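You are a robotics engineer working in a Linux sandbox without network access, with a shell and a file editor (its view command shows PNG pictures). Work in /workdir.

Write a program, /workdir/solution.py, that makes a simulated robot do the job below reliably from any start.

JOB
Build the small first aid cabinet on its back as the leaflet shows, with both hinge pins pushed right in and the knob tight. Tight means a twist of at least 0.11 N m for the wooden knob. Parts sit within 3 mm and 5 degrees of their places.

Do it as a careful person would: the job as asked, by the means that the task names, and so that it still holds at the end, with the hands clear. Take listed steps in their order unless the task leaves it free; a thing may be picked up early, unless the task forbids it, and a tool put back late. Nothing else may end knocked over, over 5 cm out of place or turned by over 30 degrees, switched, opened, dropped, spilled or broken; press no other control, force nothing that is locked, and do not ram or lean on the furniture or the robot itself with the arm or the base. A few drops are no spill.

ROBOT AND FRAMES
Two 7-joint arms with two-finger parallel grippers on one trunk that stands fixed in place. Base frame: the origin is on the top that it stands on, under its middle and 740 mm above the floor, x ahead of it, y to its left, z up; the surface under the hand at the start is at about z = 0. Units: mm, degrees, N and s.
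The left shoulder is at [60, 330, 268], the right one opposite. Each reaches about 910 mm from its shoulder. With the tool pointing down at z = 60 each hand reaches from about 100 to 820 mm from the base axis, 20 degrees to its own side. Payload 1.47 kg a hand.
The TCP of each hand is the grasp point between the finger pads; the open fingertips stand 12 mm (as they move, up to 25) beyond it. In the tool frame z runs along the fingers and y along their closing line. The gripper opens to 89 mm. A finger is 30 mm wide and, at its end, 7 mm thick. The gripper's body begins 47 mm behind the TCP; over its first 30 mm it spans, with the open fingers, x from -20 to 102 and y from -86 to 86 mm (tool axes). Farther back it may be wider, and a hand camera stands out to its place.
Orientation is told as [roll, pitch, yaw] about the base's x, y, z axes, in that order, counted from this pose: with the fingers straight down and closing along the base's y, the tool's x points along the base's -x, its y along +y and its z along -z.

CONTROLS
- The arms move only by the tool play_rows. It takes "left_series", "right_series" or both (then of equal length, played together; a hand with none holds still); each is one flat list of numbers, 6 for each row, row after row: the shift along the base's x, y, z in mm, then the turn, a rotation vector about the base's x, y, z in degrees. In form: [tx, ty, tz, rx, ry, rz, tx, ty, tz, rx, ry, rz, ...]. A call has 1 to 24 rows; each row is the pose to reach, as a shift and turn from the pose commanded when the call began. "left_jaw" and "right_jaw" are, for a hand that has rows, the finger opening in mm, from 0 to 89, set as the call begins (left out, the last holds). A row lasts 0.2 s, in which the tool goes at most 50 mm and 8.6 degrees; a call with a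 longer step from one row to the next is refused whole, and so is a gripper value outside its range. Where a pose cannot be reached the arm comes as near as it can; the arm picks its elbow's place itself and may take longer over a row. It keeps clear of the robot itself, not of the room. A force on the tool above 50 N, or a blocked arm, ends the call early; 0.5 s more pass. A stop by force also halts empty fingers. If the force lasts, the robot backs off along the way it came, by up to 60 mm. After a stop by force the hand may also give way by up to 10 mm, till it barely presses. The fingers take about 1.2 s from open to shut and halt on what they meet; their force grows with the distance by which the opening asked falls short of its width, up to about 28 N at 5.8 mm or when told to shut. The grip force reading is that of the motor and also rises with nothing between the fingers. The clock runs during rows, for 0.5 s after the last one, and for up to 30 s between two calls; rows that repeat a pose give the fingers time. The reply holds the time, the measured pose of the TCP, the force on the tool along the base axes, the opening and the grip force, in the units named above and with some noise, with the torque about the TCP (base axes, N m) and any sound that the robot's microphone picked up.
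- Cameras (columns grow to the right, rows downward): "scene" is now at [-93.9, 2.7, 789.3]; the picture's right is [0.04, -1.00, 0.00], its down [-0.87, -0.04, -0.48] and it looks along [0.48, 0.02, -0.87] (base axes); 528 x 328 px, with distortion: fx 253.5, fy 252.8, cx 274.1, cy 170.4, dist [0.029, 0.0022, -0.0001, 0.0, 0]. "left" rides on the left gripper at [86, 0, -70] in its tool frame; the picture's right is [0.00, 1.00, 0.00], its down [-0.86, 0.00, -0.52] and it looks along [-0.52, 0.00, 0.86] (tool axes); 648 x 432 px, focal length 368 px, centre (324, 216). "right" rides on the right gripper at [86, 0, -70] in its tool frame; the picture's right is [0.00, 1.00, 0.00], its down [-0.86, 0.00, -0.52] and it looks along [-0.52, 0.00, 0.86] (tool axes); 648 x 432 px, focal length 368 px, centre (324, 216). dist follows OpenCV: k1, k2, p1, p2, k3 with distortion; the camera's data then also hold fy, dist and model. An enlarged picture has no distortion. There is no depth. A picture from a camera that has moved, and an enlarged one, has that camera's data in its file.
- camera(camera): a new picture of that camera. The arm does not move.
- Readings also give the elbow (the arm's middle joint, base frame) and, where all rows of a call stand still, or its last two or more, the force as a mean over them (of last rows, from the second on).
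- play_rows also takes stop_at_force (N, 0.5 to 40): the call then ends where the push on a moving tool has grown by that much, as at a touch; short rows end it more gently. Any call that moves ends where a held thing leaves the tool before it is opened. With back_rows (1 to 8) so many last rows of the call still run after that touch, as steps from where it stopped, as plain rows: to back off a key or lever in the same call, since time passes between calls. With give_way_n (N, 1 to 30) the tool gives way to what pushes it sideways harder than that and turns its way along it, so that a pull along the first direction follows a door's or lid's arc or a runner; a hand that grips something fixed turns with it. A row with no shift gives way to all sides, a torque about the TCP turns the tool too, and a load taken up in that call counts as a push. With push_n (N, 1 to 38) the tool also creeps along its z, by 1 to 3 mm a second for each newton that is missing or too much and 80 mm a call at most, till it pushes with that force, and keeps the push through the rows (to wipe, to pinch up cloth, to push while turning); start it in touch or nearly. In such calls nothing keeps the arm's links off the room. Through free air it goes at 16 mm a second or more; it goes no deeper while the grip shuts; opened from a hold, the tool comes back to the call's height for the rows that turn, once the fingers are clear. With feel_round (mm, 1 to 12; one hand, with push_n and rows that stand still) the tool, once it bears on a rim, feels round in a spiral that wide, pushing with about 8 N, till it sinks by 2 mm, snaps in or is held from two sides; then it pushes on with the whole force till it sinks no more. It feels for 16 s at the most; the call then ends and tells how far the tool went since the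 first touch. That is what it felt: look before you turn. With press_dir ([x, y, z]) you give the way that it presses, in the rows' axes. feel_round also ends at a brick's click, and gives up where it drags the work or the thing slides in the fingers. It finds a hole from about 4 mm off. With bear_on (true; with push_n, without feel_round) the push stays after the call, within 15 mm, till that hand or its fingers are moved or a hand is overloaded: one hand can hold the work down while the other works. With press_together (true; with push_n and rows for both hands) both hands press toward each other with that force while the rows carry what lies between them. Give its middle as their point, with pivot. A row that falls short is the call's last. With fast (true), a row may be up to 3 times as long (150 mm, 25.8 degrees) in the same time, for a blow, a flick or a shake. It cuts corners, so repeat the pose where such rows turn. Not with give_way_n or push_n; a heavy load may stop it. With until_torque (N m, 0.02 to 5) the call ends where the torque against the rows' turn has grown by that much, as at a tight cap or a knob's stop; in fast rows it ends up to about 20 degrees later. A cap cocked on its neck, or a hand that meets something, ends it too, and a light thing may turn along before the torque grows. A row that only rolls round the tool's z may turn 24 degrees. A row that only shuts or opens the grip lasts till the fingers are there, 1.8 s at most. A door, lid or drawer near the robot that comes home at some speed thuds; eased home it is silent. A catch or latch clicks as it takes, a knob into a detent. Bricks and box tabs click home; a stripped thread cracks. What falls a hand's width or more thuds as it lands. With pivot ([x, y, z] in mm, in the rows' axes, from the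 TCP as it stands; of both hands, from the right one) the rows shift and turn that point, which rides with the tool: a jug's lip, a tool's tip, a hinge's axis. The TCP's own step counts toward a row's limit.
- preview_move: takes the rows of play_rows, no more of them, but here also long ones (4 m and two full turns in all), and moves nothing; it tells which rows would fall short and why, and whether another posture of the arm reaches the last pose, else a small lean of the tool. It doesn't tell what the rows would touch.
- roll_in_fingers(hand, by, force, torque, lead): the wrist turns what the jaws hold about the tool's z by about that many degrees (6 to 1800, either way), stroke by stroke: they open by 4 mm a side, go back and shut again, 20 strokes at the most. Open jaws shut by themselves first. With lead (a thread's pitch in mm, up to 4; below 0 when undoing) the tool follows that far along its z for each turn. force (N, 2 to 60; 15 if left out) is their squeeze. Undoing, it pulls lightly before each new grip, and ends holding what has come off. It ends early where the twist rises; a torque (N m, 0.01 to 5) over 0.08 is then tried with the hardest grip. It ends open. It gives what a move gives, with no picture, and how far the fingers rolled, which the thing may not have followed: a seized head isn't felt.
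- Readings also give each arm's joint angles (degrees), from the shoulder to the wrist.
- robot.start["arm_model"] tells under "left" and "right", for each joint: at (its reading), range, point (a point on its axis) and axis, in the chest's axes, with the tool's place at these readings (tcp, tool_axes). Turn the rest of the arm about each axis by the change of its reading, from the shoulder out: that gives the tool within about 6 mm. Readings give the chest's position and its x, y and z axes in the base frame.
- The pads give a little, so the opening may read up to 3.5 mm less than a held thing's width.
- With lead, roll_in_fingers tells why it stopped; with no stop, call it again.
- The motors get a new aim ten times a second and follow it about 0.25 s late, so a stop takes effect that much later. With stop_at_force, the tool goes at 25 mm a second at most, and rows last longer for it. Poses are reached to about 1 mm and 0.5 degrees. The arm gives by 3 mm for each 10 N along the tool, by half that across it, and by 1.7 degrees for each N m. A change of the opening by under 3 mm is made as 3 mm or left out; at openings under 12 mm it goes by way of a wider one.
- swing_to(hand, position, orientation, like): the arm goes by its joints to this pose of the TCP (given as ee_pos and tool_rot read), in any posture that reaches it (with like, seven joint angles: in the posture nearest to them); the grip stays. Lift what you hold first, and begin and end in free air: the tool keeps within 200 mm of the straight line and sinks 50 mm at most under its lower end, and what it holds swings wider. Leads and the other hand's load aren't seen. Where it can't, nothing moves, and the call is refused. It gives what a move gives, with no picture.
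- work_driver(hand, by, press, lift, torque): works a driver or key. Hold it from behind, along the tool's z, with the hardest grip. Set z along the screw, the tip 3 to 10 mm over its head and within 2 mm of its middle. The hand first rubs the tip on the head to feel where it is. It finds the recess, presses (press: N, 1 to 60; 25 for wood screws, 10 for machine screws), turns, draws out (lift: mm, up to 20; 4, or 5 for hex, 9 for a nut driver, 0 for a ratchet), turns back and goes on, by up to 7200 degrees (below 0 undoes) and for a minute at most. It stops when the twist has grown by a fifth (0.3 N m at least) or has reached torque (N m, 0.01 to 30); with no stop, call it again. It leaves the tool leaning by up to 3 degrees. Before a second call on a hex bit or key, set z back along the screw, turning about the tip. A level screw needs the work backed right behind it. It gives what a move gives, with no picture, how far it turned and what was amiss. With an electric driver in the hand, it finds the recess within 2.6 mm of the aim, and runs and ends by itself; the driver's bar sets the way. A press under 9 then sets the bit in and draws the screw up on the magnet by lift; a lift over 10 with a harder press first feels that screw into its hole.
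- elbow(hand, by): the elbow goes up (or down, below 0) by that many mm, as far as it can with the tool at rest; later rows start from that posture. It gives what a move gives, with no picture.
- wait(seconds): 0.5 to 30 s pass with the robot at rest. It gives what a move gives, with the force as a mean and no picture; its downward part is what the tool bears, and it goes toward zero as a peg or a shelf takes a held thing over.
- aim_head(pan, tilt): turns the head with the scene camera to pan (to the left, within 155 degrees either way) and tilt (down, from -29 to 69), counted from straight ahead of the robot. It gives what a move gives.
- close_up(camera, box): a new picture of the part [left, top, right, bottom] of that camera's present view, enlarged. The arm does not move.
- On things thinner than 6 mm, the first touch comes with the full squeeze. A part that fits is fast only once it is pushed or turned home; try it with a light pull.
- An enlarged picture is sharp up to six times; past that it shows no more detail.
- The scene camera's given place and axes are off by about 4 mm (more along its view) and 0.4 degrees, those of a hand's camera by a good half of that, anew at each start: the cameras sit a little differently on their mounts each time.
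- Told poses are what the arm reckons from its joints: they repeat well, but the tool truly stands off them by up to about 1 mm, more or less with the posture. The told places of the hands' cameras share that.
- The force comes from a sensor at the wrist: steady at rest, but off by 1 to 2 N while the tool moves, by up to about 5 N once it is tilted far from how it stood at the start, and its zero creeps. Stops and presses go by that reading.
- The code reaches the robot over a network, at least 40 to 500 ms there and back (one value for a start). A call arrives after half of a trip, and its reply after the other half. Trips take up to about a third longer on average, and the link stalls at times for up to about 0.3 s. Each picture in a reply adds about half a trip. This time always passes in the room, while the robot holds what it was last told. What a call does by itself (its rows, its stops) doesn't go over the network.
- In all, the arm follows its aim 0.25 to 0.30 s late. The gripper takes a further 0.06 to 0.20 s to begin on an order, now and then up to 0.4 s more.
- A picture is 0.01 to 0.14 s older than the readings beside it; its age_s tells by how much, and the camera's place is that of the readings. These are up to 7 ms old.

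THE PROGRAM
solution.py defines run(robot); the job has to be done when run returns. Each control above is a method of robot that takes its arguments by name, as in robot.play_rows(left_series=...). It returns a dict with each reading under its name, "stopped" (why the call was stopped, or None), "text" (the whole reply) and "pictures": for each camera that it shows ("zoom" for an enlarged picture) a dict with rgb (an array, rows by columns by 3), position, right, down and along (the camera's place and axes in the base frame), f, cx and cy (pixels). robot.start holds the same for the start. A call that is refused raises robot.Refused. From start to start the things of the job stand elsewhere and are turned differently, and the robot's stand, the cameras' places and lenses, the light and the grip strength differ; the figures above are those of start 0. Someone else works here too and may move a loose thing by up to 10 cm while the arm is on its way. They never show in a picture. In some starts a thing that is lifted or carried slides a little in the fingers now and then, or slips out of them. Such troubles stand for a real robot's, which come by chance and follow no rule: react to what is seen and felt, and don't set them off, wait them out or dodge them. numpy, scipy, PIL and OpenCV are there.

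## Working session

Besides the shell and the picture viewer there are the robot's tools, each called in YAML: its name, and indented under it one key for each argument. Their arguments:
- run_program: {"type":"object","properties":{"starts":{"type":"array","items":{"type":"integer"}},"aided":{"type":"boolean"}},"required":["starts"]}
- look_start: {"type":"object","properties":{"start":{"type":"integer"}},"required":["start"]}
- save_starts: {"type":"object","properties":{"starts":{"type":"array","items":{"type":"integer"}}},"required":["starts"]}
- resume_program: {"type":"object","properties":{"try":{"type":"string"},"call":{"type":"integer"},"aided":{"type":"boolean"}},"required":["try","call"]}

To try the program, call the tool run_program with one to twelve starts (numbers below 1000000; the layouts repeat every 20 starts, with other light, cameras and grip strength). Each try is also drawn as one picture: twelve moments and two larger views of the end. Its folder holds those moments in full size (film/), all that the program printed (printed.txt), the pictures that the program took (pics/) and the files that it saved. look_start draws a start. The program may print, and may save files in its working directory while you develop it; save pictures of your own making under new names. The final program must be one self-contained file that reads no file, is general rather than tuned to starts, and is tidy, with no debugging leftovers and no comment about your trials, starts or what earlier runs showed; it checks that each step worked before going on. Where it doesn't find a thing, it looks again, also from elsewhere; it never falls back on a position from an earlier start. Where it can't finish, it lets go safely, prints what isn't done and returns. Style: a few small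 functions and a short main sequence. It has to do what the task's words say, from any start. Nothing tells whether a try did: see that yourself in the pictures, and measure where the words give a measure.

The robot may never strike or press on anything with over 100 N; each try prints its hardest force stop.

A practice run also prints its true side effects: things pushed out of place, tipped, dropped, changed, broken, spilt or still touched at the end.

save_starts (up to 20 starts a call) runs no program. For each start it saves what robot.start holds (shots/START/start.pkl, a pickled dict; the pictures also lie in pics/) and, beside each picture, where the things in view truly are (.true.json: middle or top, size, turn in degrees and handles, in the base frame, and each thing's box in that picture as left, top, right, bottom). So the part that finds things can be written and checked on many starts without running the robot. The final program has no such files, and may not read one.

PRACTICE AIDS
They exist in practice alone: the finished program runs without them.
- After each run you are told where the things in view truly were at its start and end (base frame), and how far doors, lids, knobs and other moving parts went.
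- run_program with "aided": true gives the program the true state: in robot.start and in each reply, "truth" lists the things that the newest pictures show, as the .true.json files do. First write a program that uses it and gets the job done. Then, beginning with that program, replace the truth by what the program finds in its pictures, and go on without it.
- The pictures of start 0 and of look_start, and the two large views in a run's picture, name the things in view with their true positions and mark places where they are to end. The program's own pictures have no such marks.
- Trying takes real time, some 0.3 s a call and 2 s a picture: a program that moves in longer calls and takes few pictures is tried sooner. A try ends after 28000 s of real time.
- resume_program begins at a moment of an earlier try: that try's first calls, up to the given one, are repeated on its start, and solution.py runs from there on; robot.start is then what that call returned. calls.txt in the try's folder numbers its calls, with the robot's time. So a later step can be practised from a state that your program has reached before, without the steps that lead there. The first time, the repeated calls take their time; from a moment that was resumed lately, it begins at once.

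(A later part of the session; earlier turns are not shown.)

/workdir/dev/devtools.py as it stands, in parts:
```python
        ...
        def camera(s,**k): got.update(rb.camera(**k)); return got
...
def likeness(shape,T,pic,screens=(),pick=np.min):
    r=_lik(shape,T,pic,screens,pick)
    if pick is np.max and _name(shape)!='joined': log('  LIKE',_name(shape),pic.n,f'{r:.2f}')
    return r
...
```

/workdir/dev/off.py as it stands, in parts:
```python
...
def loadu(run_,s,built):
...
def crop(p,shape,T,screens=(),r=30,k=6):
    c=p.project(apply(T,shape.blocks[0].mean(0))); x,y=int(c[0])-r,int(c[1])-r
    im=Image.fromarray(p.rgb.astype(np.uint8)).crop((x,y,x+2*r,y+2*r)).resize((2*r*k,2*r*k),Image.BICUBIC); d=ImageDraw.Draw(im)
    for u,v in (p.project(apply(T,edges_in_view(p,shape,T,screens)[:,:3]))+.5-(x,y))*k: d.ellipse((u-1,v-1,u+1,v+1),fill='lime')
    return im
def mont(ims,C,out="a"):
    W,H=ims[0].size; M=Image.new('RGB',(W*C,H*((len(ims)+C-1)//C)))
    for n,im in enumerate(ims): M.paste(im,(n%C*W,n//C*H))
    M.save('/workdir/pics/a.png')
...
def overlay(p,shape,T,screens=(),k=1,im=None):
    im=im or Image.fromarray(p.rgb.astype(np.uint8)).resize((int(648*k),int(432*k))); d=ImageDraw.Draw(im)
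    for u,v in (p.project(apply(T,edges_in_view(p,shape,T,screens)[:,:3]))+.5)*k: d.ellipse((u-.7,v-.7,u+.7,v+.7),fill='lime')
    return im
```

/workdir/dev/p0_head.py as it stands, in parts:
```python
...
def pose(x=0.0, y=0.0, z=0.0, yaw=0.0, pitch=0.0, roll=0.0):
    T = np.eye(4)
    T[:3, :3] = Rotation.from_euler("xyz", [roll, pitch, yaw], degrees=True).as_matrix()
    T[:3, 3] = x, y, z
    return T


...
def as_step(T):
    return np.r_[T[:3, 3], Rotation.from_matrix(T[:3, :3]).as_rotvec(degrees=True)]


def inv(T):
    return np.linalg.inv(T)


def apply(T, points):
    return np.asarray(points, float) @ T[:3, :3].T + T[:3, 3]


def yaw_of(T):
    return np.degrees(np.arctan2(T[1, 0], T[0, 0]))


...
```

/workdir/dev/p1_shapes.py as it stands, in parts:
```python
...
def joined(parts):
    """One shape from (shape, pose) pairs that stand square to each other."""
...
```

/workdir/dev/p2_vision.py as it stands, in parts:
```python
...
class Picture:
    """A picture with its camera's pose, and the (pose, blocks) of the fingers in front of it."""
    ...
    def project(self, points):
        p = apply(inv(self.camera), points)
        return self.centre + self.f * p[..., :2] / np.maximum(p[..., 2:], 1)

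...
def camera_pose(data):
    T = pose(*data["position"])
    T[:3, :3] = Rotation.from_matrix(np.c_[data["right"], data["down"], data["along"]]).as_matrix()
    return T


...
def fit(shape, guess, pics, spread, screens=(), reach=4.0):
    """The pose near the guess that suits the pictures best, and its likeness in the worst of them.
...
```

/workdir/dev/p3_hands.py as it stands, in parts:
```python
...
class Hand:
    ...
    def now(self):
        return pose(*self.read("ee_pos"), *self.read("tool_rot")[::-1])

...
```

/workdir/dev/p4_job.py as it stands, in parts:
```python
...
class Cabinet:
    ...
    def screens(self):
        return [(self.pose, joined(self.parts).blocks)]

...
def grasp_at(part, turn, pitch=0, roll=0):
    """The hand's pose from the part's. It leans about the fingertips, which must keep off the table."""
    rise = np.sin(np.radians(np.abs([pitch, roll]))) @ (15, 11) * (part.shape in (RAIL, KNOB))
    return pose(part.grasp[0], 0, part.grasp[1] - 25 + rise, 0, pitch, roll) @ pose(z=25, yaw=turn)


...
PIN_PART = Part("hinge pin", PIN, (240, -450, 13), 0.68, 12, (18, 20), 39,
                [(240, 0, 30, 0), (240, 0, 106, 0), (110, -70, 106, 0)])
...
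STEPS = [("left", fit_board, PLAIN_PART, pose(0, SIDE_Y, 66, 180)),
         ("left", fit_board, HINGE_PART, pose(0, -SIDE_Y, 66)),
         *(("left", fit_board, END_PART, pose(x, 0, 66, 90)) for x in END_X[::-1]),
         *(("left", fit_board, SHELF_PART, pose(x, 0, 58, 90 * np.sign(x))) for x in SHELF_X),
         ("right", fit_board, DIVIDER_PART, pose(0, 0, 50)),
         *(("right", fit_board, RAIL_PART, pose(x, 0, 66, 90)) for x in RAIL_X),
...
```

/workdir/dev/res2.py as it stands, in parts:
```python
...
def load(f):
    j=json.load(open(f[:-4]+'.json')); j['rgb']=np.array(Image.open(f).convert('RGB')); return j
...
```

```bash
cd /workdir/runs; for s in 300 301 302 303 304 305 306 307 308 309; do echo "== $s: $(cat 066_start$s/printed.txt | head -3)"; done; ls 066_start307; ls 066_start307/film; tail -22 066_start307/calls.txt | cut -c1-260; cat ../dev/u.py; cat ../dev/ok.py
```

```text
== 300: 
== 301: 
== 302: 
== 303: 
== 304: 
== 305: 
== 306: 
== 307: 
== 308: 
== 309: 
calls.txt
film
film.png
pics
printed.txt
solution.py
00_0s.png
01_73s.png
02_123s.png
03_254s.png
04_494s.png
05_768s.png
06_944s.png
07_1299s.png
08_1782s.png
09_2316s.png
10_2568s.png
11_2956s.png
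1714 2923.2 s play_rows
1715 2923.3 s camera
1716 2924.7 s play_rows
1717 2927.8 s play_rows
1718 2929.6 s play_rows
1719 2930.8 s play_rows
1720 2932.1 s play_rows
1721 2933.9 s play_rows
1722 2935.2 s elbow
1723 2936.1 s play_rows
1724 2937.1 s elbow
1725 2940.5 s play_rows
1726 2942.2 s elbow
1727 2943.4 s play_rows
1728 2948.1 s swing_to
1729 2949.4 s play_rows
1730 2949.5 s preview_move
1731 2951.6 s play_rows
1732 2952.9 s play_rows
1733 2953.0 s camera
1734 2955.2 s play_rows
1735 2956.4 s play_rows
import sys,glob,os,json
from PIL import Image,ImageDraw
run,s=sys.argv[1:3]; d=f'/workdir/runs/{int(run):03d}_start{s}'
fs=sorted(glob.glob(d+'/pics/*.png'),key=lambda f:int(os.path.basename(f).split('_')[0]))
calls=[l.split() for l in open(d+'/calls.txt') if l.split()[3]=='camera']
print(len(fs),len(calls))
idx=eval('['+sys.argv[3]+']'); k=float(os.environ.get('K',0.66)); C=int(os.environ.get('C',3))
ims=[]
for i in idx:
    f=fs[i]; im=Image.open(f).convert('RGB').resize((int(648*k),int(432*k)))
    j=json.load(open(f[:-4]+'.json'))
    ImageDraw.Draw(im).text((5,5),f"{i} {os.path.basename(f)} call {calls[i-len(fs) if i>=0 else i][:2]} {[round(x) for x in j['position']]}",fill='yellow'); ims.append(im)
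W,H=ims[0].size; M=Image.new('RGB',(W*C,H*((len(ims)+C-1)//C)))
for n,im in enumerate(ims): M.paste(im,(n%C*W,n//C*H))
M.save('/workdir/pics/a.png')
import pickle,glob,sys,numpy as np
want={'hinge side':[(0,-90,40)],'plain side':[(0,83,34)],'end board':[(-126,0,39),(126,0,39)],'grooved shelf':[(-42,0,35),(42,0,35)],'divider':[(0,0,31)],
 'guard rail':[(-100,0,66),(-16,0,66),(68,0,66)],'glazed cabinet door':[(0,-7,84)],'hinge pin':[(128,-97,78),(-128,-97,78)],'wooden knob':[(0,70.5,99)]}
for d in sorted(glob.glob(f'/workdir/runs/{int(sys.argv[1]):03d}_start*')):
    D=pickle.load(open(d+'/dump.pkl','rb')); seen={}
    F=[f for f in D['fits'] if f['who']=='refit']
    for p in D['pics']:
        t=p['truth'] or []; pan=[x for x in t if x['name']=='cabinet back panel']; f=[f for f in F if f['n']<=p_n] if (p_n:=next(i for i,q in enumerate(D['pics']) if q is p)) else []
        if not pan or not f: continue
        R=f[-1]['T'][:3,:3]; c=np.array(pan[0]['centre'])
        for x in t:
            if x['name'] in want:
                r=(x['centre']-c)@R; k=int(np.argmin([np.linalg.norm(r-w) for w in want[x['name']]])); e=r-want[x['name']][k]
                if np.linalg.norm(e)<30: seen[x['name'],k]=(e,x['tilt'])
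    miss=[(n,k) for n in want for k in range(len(want[n])) if (n,k) not in seen]
    worst=sorted(seen.items(),key=lambda kv:-np.linalg.norm(kv[1][0]))[:2]
    print(d.split('/')[-1],'missing',miss,'worst',[(k[0],e.round(1).tolist()) for k,(e,_) in worst],'pins',[seen.get(('hinge pin',k),([9]*3,))[0][0].round(1).item() for k in (0,1) if ('hinge pin',k) in seen],'tilt',max(t for k,(_,t) in seen.items() if 'pin' not in k[0]))
```

View /workdir/runs/066_start307/film.png

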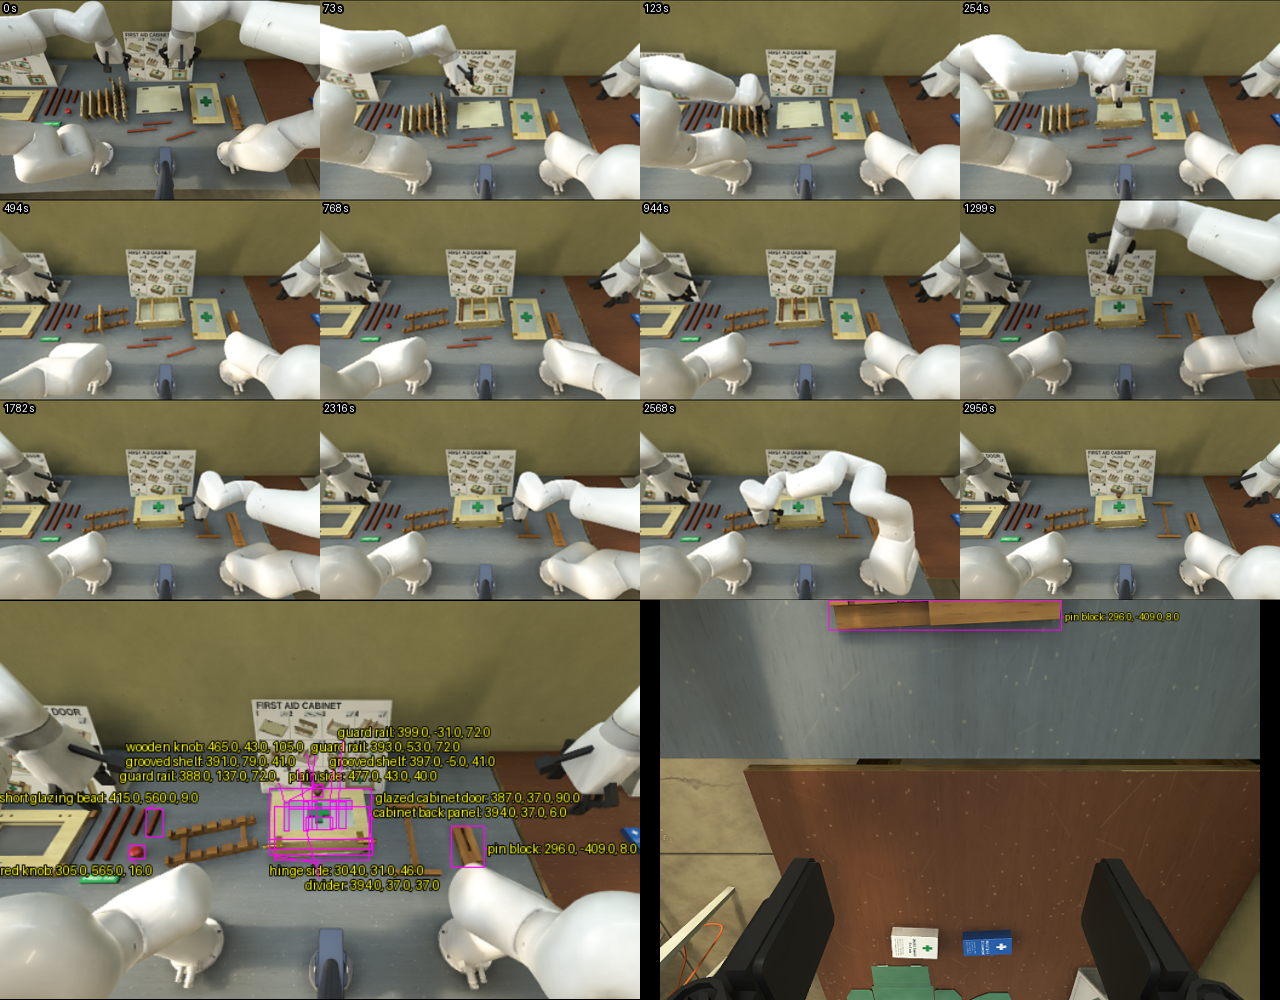

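```bash
cd /workdir/dev; cat > pins.py <<'E'
# pins.py RUN start:x,y,yaw ... : the last close view of each pin in an unaided run
from off import *
run=int(sys.argv[1]); ims=[]
for a in sys.argv[2:]:
    s,c=a.split(':'); x,y,yaw=map(float,c.split(',')); C=pose(x,y,12,yaw)
    d=f'/workdir/runs/{run:03d}_start{s}'
    fs=sorted(glob.glob(d+'/pics/*.png'),key=lambda f:int(os.path.basename(f).split('_')[0]))
    for place in (pose(140,-97,72),pose(-140,-97,72,180)):
        for i in range(len(fs)-1,0,-1):
            j=json.load(open(fs[i][:-4]+'.json')); j['rgb']=np.zeros((432,648,3)); p=Picture(j,camera_pose(j))
            pt=(C@place)[:3,3]; uv=p.project(pt); dist=np.linalg.norm(pt-p.camera[:3,3])
            if dist<235 and 40<uv[0]<608 and 30<uv[1]<300: break
        r=int(32*p.f/dist); u,v=int(uv[0]),int(uv[1])
        im=Image.open(fs[i]).convert('RGB').crop((u-r,v-r,u+r,v+r)).resize((300,300),Image.BICUBIC)
        ImageDraw.Draw(im).text((4,4),f'{s} pic {i}/{len(fs)} d {dist:.0f}',fill='cyan'); ims.append(im)
mont(ims,int(os.environ.get('C',5)))
E
C=4 python3 pins.py 66 300:387,38,-92 301:403,-43,-89 302:400,5,-96 303:373,40,-94 304:381,-74,-92 305:383,-5,-89 306:399,52,-81 307:394,37,-86 308:370,40,-91 309:366,45,-88
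```

```text
(no output)
```

View /workdir/pics/a.png

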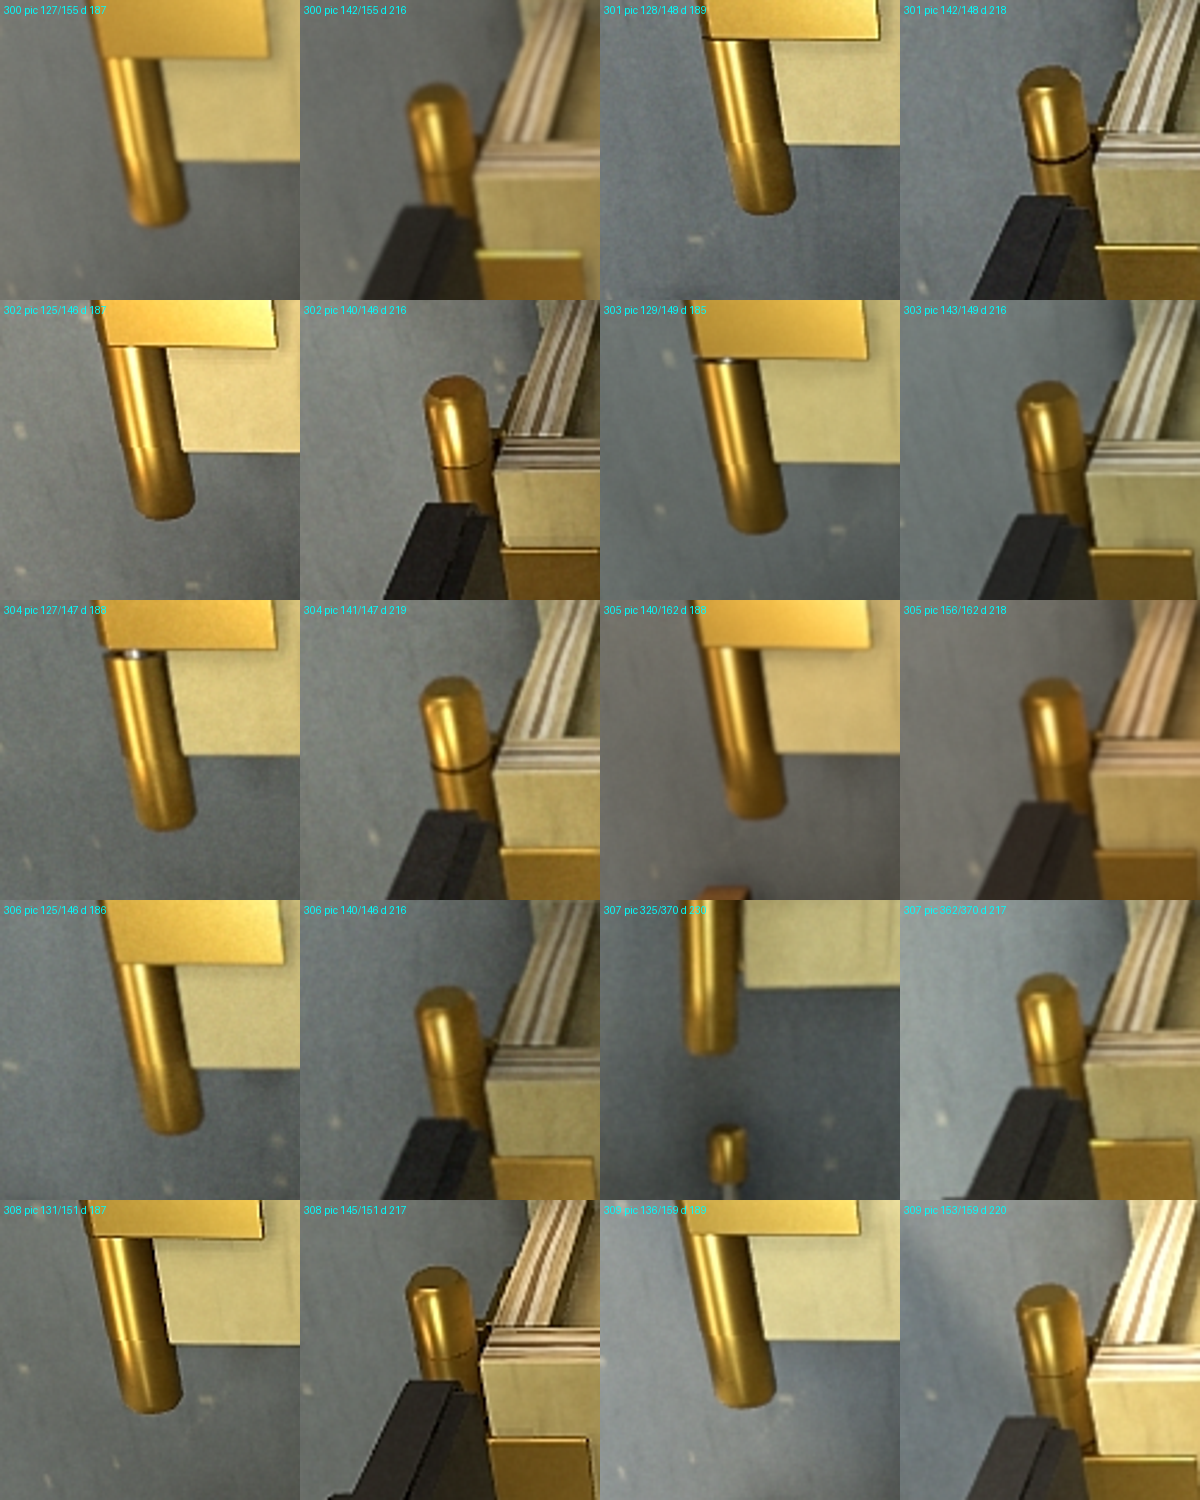

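```bash
cd /workdir/dev; K=0.5 C=6 python3 u.py 66 307 "*range(118,330,7),312,316,320,323,325"; grep -c . ../runs/066_start307/calls.txt
```

```text
370 367
1735
```

View /workdir/pics/a.png

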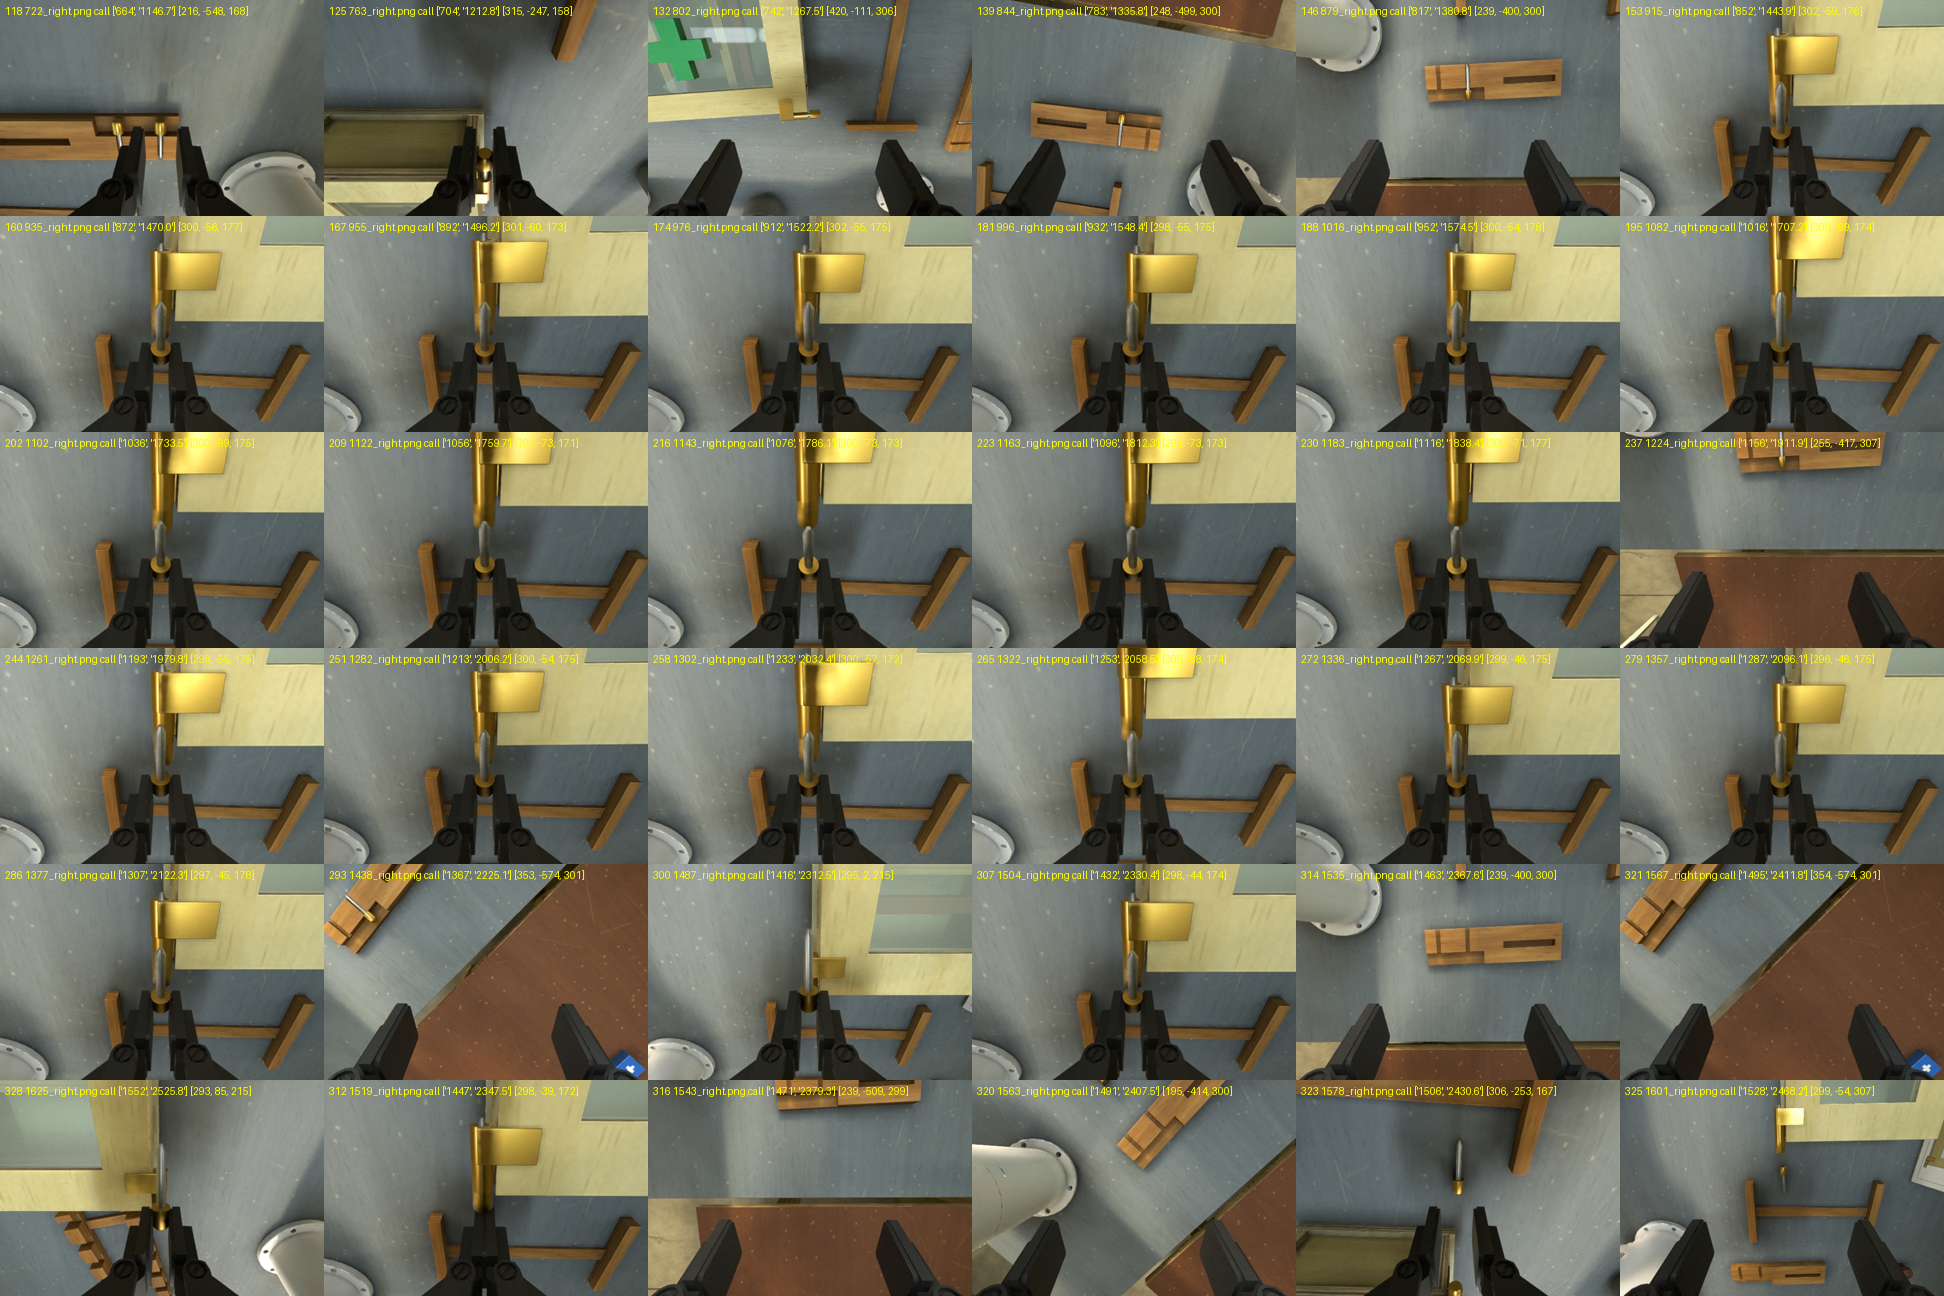

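```bash
cd /workdir/dev; K=0.75 C=4 python3 u.py 66 307 "*range(119,139)"; sed -n 660,790p ../runs/066_start307/calls.txt | awk '{printf "%s %s %s | ", $1,$2,substr($4,1,6)}'; cat res2.py
```

```text
370 367
660 1142.1 play_r | 661 1143.5 play_r | 662 1144.9 elbow | 663 1146.6 play_r | 664 1146.7 camera | 665 1148.0 play_r | 666 1149.1 play_r | 667 1149.3 previe | 668 1149.4 previe | 669 1150.3 play_r | 670 1151.3 elbow | 671 1152.5 play_r | 672 1153.6 play_r | 673 1155.3 play_r | 674 1155.4 camera | 675 1156.7 play_r | 676 1159.8 play_r | 677 1161.2 play_r | 678 1163.3 play_r | 679 1169.5 play_r | 680 1175.6 play_r | 681 1178.2 play_r | 682 1179.1 elbow | 683 1183.1 play_r | 684 1184.3 elbow | 685 1190.4 play_r | 686 1192.0 play_r | 687 1193.1 elbow | 688 1194.4 elbow | 689 1196.6 play_r | 690 1197.5 play_r | 691 1199.1 play_r | 692 1199.3 camera | 693 1201.5 play_r | 694 1204.3 play_r | 695 1205.8 play_r | 696 1205.9 camera | 697 1207.5 play_r | 698 1207.6 camera | 699 1209.2 play_r | 700 1209.3 camera | 701 1210.9 play_r | 702 1211.0 camera | 703 1212.7 play_r | 704 1212.8 camera | 705 1214.4 play_r | 706 1214.5 camera | 707 1216.1 play_r | 708 1216.2 camera | 709 1217.8 play_r | 710 1218.0 camera | 711 1219.3 play_r | 712 1221.0 play_r | 713 1226.2 play_r | 714 1228.0 play_r | 715 1229.3 play_r | 716 1232.4 play_r | 717 1233.8 play_r | 718 1234.0 camera | 719 1235.1 elbow | 720 1236.3 play_r | 721 1239.1 play_r | 722 1240.8 elbow | 723 1242.1 play_r | 724 1244.1 play_r | 725 1244.3 previe | 726 1248.2 play_r | 727 1249.2 elbow | 728 1250.4 play_r | 729 1250.5 camera | 730 1254.9 play_r | 731 1255.0 previe | 732 1256.0 elbow | 733 1257.8 play_r | 734 1258.9 elbow | 735 1260.2 play_r | 736 1260.3 camera | 737 1260.5 previe | 738 1261.7 elbow | 739 1265.0 play_r | 740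 1266.2 elbow | 741 1267.4 play_r | 742 1267.5 camera | 743 1272.9 previe | 744 1276.2 play_r | 745 1277.5 play_r | 746 1277.6 camera | 747 1282.0 previe | 748 1284.2 play_r | 749 1286.1 play_r | 750 1287.5 elbow | 751 1289.0 play_r | 752 1289.1 camera | 753 1290.2 play_r | 754 1291.7 play_r | 755 1293.0 play_r | 756 1294.8 play_r | 757 1295.0 previe | 758 1298.6 play_r | 759 1299.6 elbow | 760 1300.9 play_r | 761 1301.0 camera | 762 1305.2 play_r | 763 1305.3 previe | 764 1306.3 elbow | 765 1310.1 play_r | 766 1311.3 play_r | 767 1311.5 camera | 768 1312.4 previe | 769 1315.7 play_r | 770 1317.0 elbow | 771 1318.3 play_r | 772 1318.4 camera | 773 1319.4 previe | 774 1320.7 elbow | 775 1323.3 play_r | 776 1324.6 play_r | 777 1324.7 camera | 778 1325.7 previe | 779 1331.5 play_r | 780 1333.0 play_r | 781 1334.5 elbow | 782 1335.7 play_r | 783 1335.8 camera | 784 1336.8 previe | 785 1339.8 play_r | 786 1341.2 elbow | 787 1342.5 play_r | 788 1342.6 camera | 789 1343.7 previe | 790 1346.0 play_r | # res2.py RUN START NBUILT -> state.py from an unaided run's pictures
import sys,glob,os,json,numpy as np
from PIL import Image
exec(''.join(open(f).read() for f in 'p0_head.py p1_shapes.py p2_vision.py p3_hands.py p4_job.py'.split()))
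run_,s,built=map(int,sys.argv[1:4]); d=f'/workdir/runs/{run_:03d}_start{s}'
fs=sorted(glob.glob(d+'/pics/*.png'),key=lambda f:int(os.path.basename(f).split('_')[0]))
def load(f):
    j=json.load(open(f[:-4]+'.json')); j['rgb']=np.array(Image.open(f).convert('RGB')); return j
tool=np.diag([-1.,1,-1,1]); told=np.eye(4); told[:3,3]=86,0,-70
told[:3,:3]=np.c_[[0,1,0],[-np.cos(np.radians(31)),0,-np.sin(np.radians(31))],[-np.sin(np.radians(31)),0,np.cos(np.radians(31))]]
mounts={}
for name in ('right','left'):
    L=[load(f) for f in fs if name in f]
    M=tool@told
    def P(j,M=M):
        now=camera_pose(j)@inv(tool@told); h=44.4
        fingers=[block(34,18,47,-14,0,s*(h+8)) for s in (-1,1)]+[block(36,28,47,8,0,s*(h+13)) for s in (-1,1)]
        return Picture(j,now@M,[(now,np.array(fingers))]),now
    T=sightings(PANEL,12,P(L[1])[0],0.5)[0]
    if abs(wrap(yaw_of(T)+90))>90: T=T@pose(yaw=180)
    pics=[P(j)[0] for j in L[2:8]]
    e,T=fit_mount(PANEL,T,pics); print(name,as_step(e).round(2),[round(likeness(PANEL,T,p),2) for p in pics])
    M=M@e; pic,now=P(L[8],M); across=np.arange(-14,14,0.05)
    red=pic.colours(pic.project(apply(now,[[(-15,y,-18) for y in across]])))[...,0]; light=red>1.5*np.percentile(red,10)+11
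    dy=across[~light[0]][[0,-1]].mean(); print(dy); mounts[name]=(pose(y=-dy)@M).tolist()
open('state.py','w').write(f'''
def restored(robot):
    hs=[]; LF=Leaflet()
    for name in ('left','right'):
        h=Hand.__new__(Hand); h.robot,h.name,h.side=robot,name,1 if name=='left' else -1
        h.shoulder=np.array([60,330*h.side]); h.reading=robot.start; h.mount=np.array({mounts}[name]); h.part=h.held=h.way=None; h.leaflet=LF; hs.append(h)
    c=Cabinet(); c.pose=pose({T[0,3]},{T[1,3]},12,{yaw_of(T)}); c.parts+=[(s[2].shape,s[3]) for s in STEPS[:{built}]]
    return hs[0],hs[1],c
''')
```

View /workdir/pics/a.png

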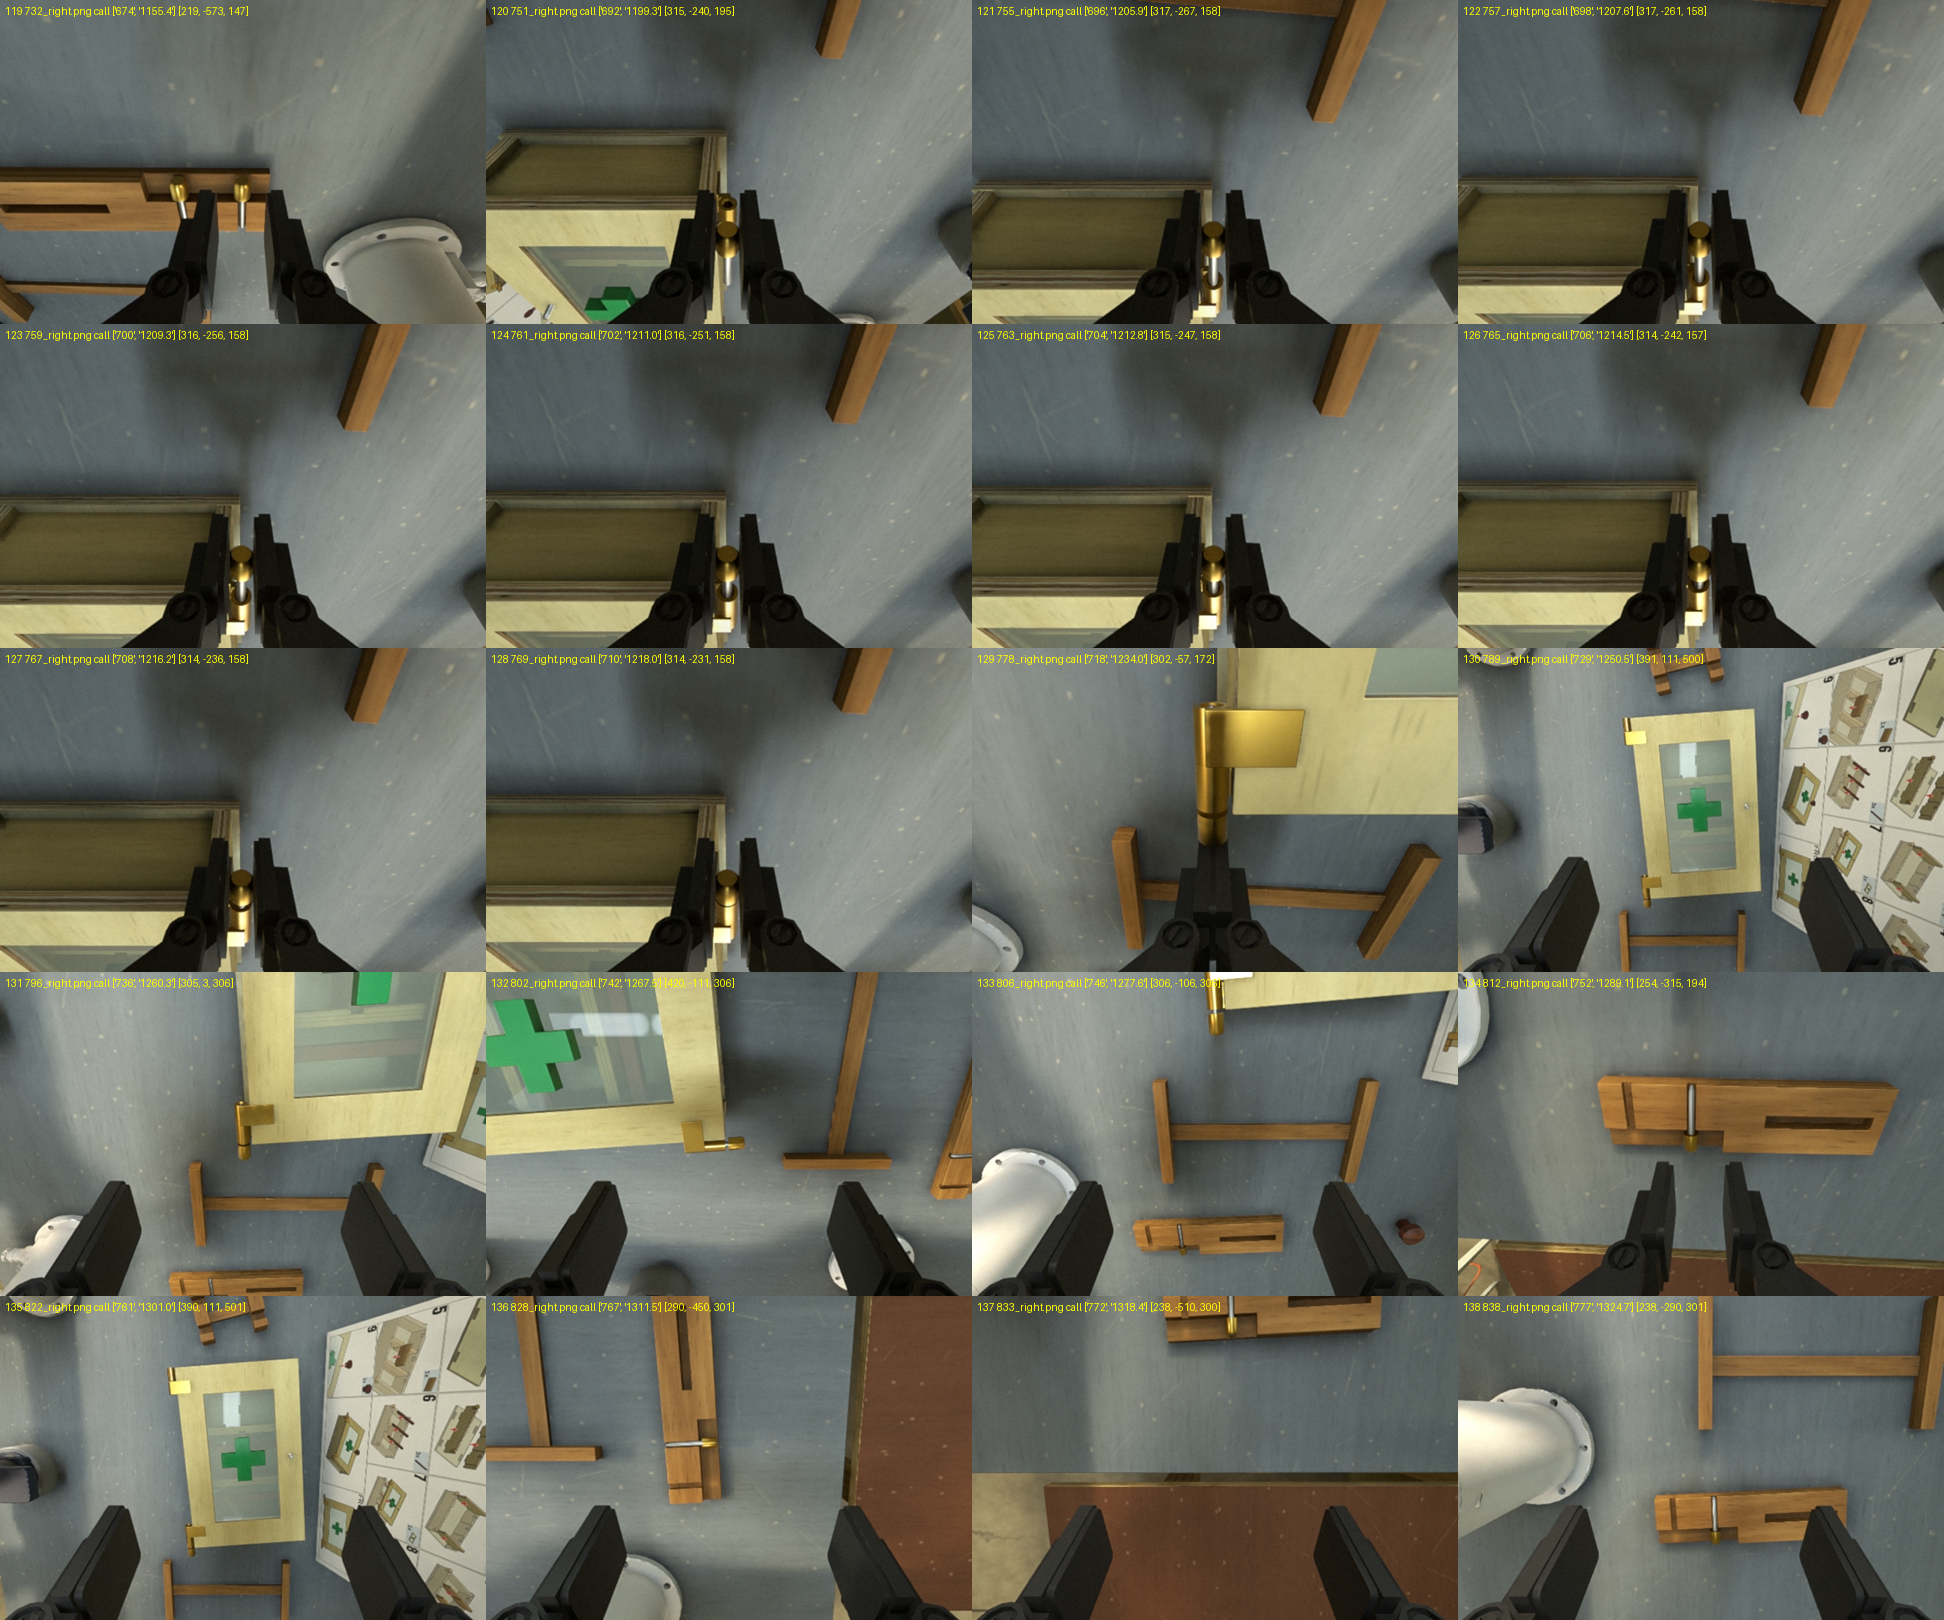

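```bash
cd /workdir/dev; cat > z12.py <<'E'
from off import *
P,c=loadu(66,307,10); place=STEPS[10][3]
print(c.pose[:3,3],yaw_of(c.pose))
held=inv(grasp_at(PIN_PART,0))
c.pose=pose(394,37,c.pose[2,3],-86)
for i in range(120,130):
    p=P(i,6 if i<129 else 0); now=p.screens[0][0]
    spread=(3,3,.2,.05,.05,1) if i==120 else (5,.02,.2,.02,.02,.01)
    T,_=fit(joined(c.parts),c.pose,[p],spread); l=likeness(joined(c.parts),T,p,(),np.max)
    print(i,as_step(inv(c.pose)@T),round(l,2),'hand',as_step(inv(c.pose@place)@now),'after',apply(inv(T@place),now[:3,3]))
    if l>.25: c.pose=pose(*T[:2,3],c.pose[2,3],yaw_of(T))
print(c.pose[:3,3])
ims=[overlay(P(i,6 if i<129 else 0),joined(c.parts),c.pose,k=1.5) for i in (128,129)]; mont(ims,2)
E
python3 z12.py
```

```text
[393.96  37.39  12.  ] -85.99667805290517
120 [-0.01 -1.04 -0.07 -0.01  0.02  0.26] 0.5 hand [ 174.1   -97.81   51.46  -15.83    0.24 -179.22] after [173.61 -97.59  51.57]
121 [ 0.15 -0.   -0.34 -0.    0.01 -0.  ] 0.55 hand [199.91 -97.79  14.6   16.68  -0.16 179.02] after [199.73 -97.79  14.98]
122 [-0.02 -0.   -0.26 -0.    0.01 -0.  ] 0.51 hand [194.36 -97.92  14.55  16.46  -0.18 179.07] after [194.37 -97.92  14.84]
123 [ 1.09 -0.   -0.07 -0.    0.01 -0.  ] 0.46 hand [189.32 -98.2   15.07  16.46  -0.28 178.9 ] after [188.22 -98.2   15.16]
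124 [ 2.61 -0.   -0.05 -0.    0.   -0.  ] 0.54 hand [182.87 -97.77  14.53  16.42  -0.26 178.94] after [180.27 -97.77  14.57]
125 [ 0.14 -0.   -0.32 -0.    0.01 -0.  ] 0.56 hand [175.94 -97.85  14.44  16.43  -0.25 178.94] after [175.79 -97.85  14.78]
126 [ 0.28 -0.   -0.04 -0.    0.   -0.  ] 0.54 hand [170.67 -98.32  14.1   16.39  -0.35 178.9 ] after [170.39 -98.33  14.13]
127 [-1.01 -0.   -0.55 -0.01  0.01  0.  ] 0.6 hand [165.09 -98.23  14.71  16.22  -0.26 178.95] after [166.08 -98.24  15.28]
128 [-0.14 -0.   -0.39 -0.01  0.01  0.  ] 0.63 hand [161.01 -98.34  14.43  16.34  -0.29 178.94] after [161.14 -98.35  14.83]
129 [ 1.71 -0.    0.02  0.   -0.   -0.  ] 0.39 hand [169.75 -97.86  12.33  -0.1   -0.08  -0.32] after [168.04 -97.85  12.31]
[393.31  32.14  12.  ]
```

View /workdir/pics/a.png

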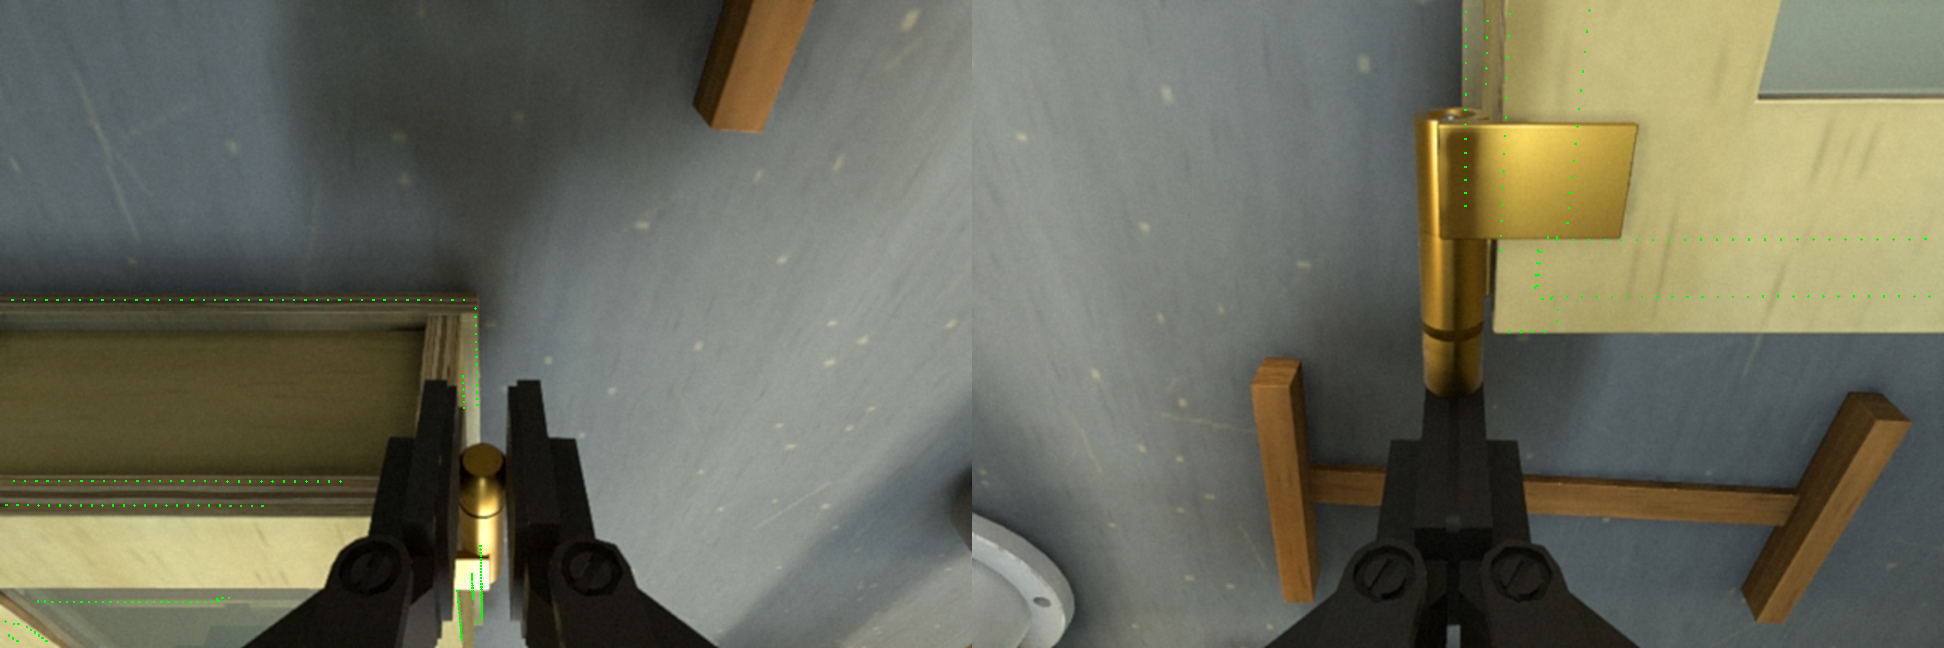

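```bash
cd /workdir/dev; sed -i 's/loadu(66,307,10); place=STEPS\[10\]/loadu(66,307,11); place=STEPS[11]/' z12.py; python3 z12.py
```

```text
[393.96  37.39  12.  ] -85.99667805290517
120 [-0.68 -1.78 -0.64 -0.01  0.05  0.26] 0.7 hand [  34.1    -0.81   57.46  -15.83    0.24 -179.22] after [34.21  0.15 58.24]
121 [ 0.58  0.   -0.33  0.01  0.01  0.  ] 0.87 hand [ 60.58  -0.05  20.6   16.68  -0.16 179.02] after [59.97 -0.05 20.98]
122 [ 0.01 -0.   -0.21  0.01  0.01  0.  ] 0.91 hand [ 54.6   -0.19  20.55  16.46  -0.18 179.07] after [54.58 -0.18 20.8 ]
123 [-0.75 -0.   -0.44  0.01  0.02 -0.  ] 0.86 hand [ 49.52  -0.47  21.07  16.46  -0.28 178.9 ] after [50.25 -0.46 21.57]
124 [-0.24  0.   -0.49  0.    0.02  0.  ] 0.89 hand [ 44.92  -0.05  20.53  16.42  -0.26 178.94] after [45.14 -0.04 21.07]
125 [ 0.5   0.   -0.67  0.01  0.02 -0.  ] 0.95 hand [ 40.84  -0.13  20.44  16.43  -0.25 178.94] after [40.31 -0.13 21.17]
126 [ 1.07  0.   -0.36  0.    0.01  0.  ] 0.86 hand [ 35.2   -0.61  20.1   16.39  -0.35 178.89] after [34.12 -0.61 20.49]
127 [ 2.94  0.    0.78 -0.   -0.01 -0.  ] 0.82 hand [ 28.84  -0.52  20.71  16.22  -0.27 178.94] after [25.92 -0.52 19.88]
128 [-0.22  0.    0.8  -0.   -0.01 -0.  ] 0.83 hand [ 20.81  -0.63  20.43  16.34  -0.29 178.93] after [21.05 -0.63 19.59]
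129 [ 4.22  0.    0.02 -0.   -0.    0.  ] 0.6 hand [29.64 -0.15 18.33 -0.1  -0.08 -0.32] after [25.41 -0.16 18.3 ]
[392.79  29.47  12.  ]
```

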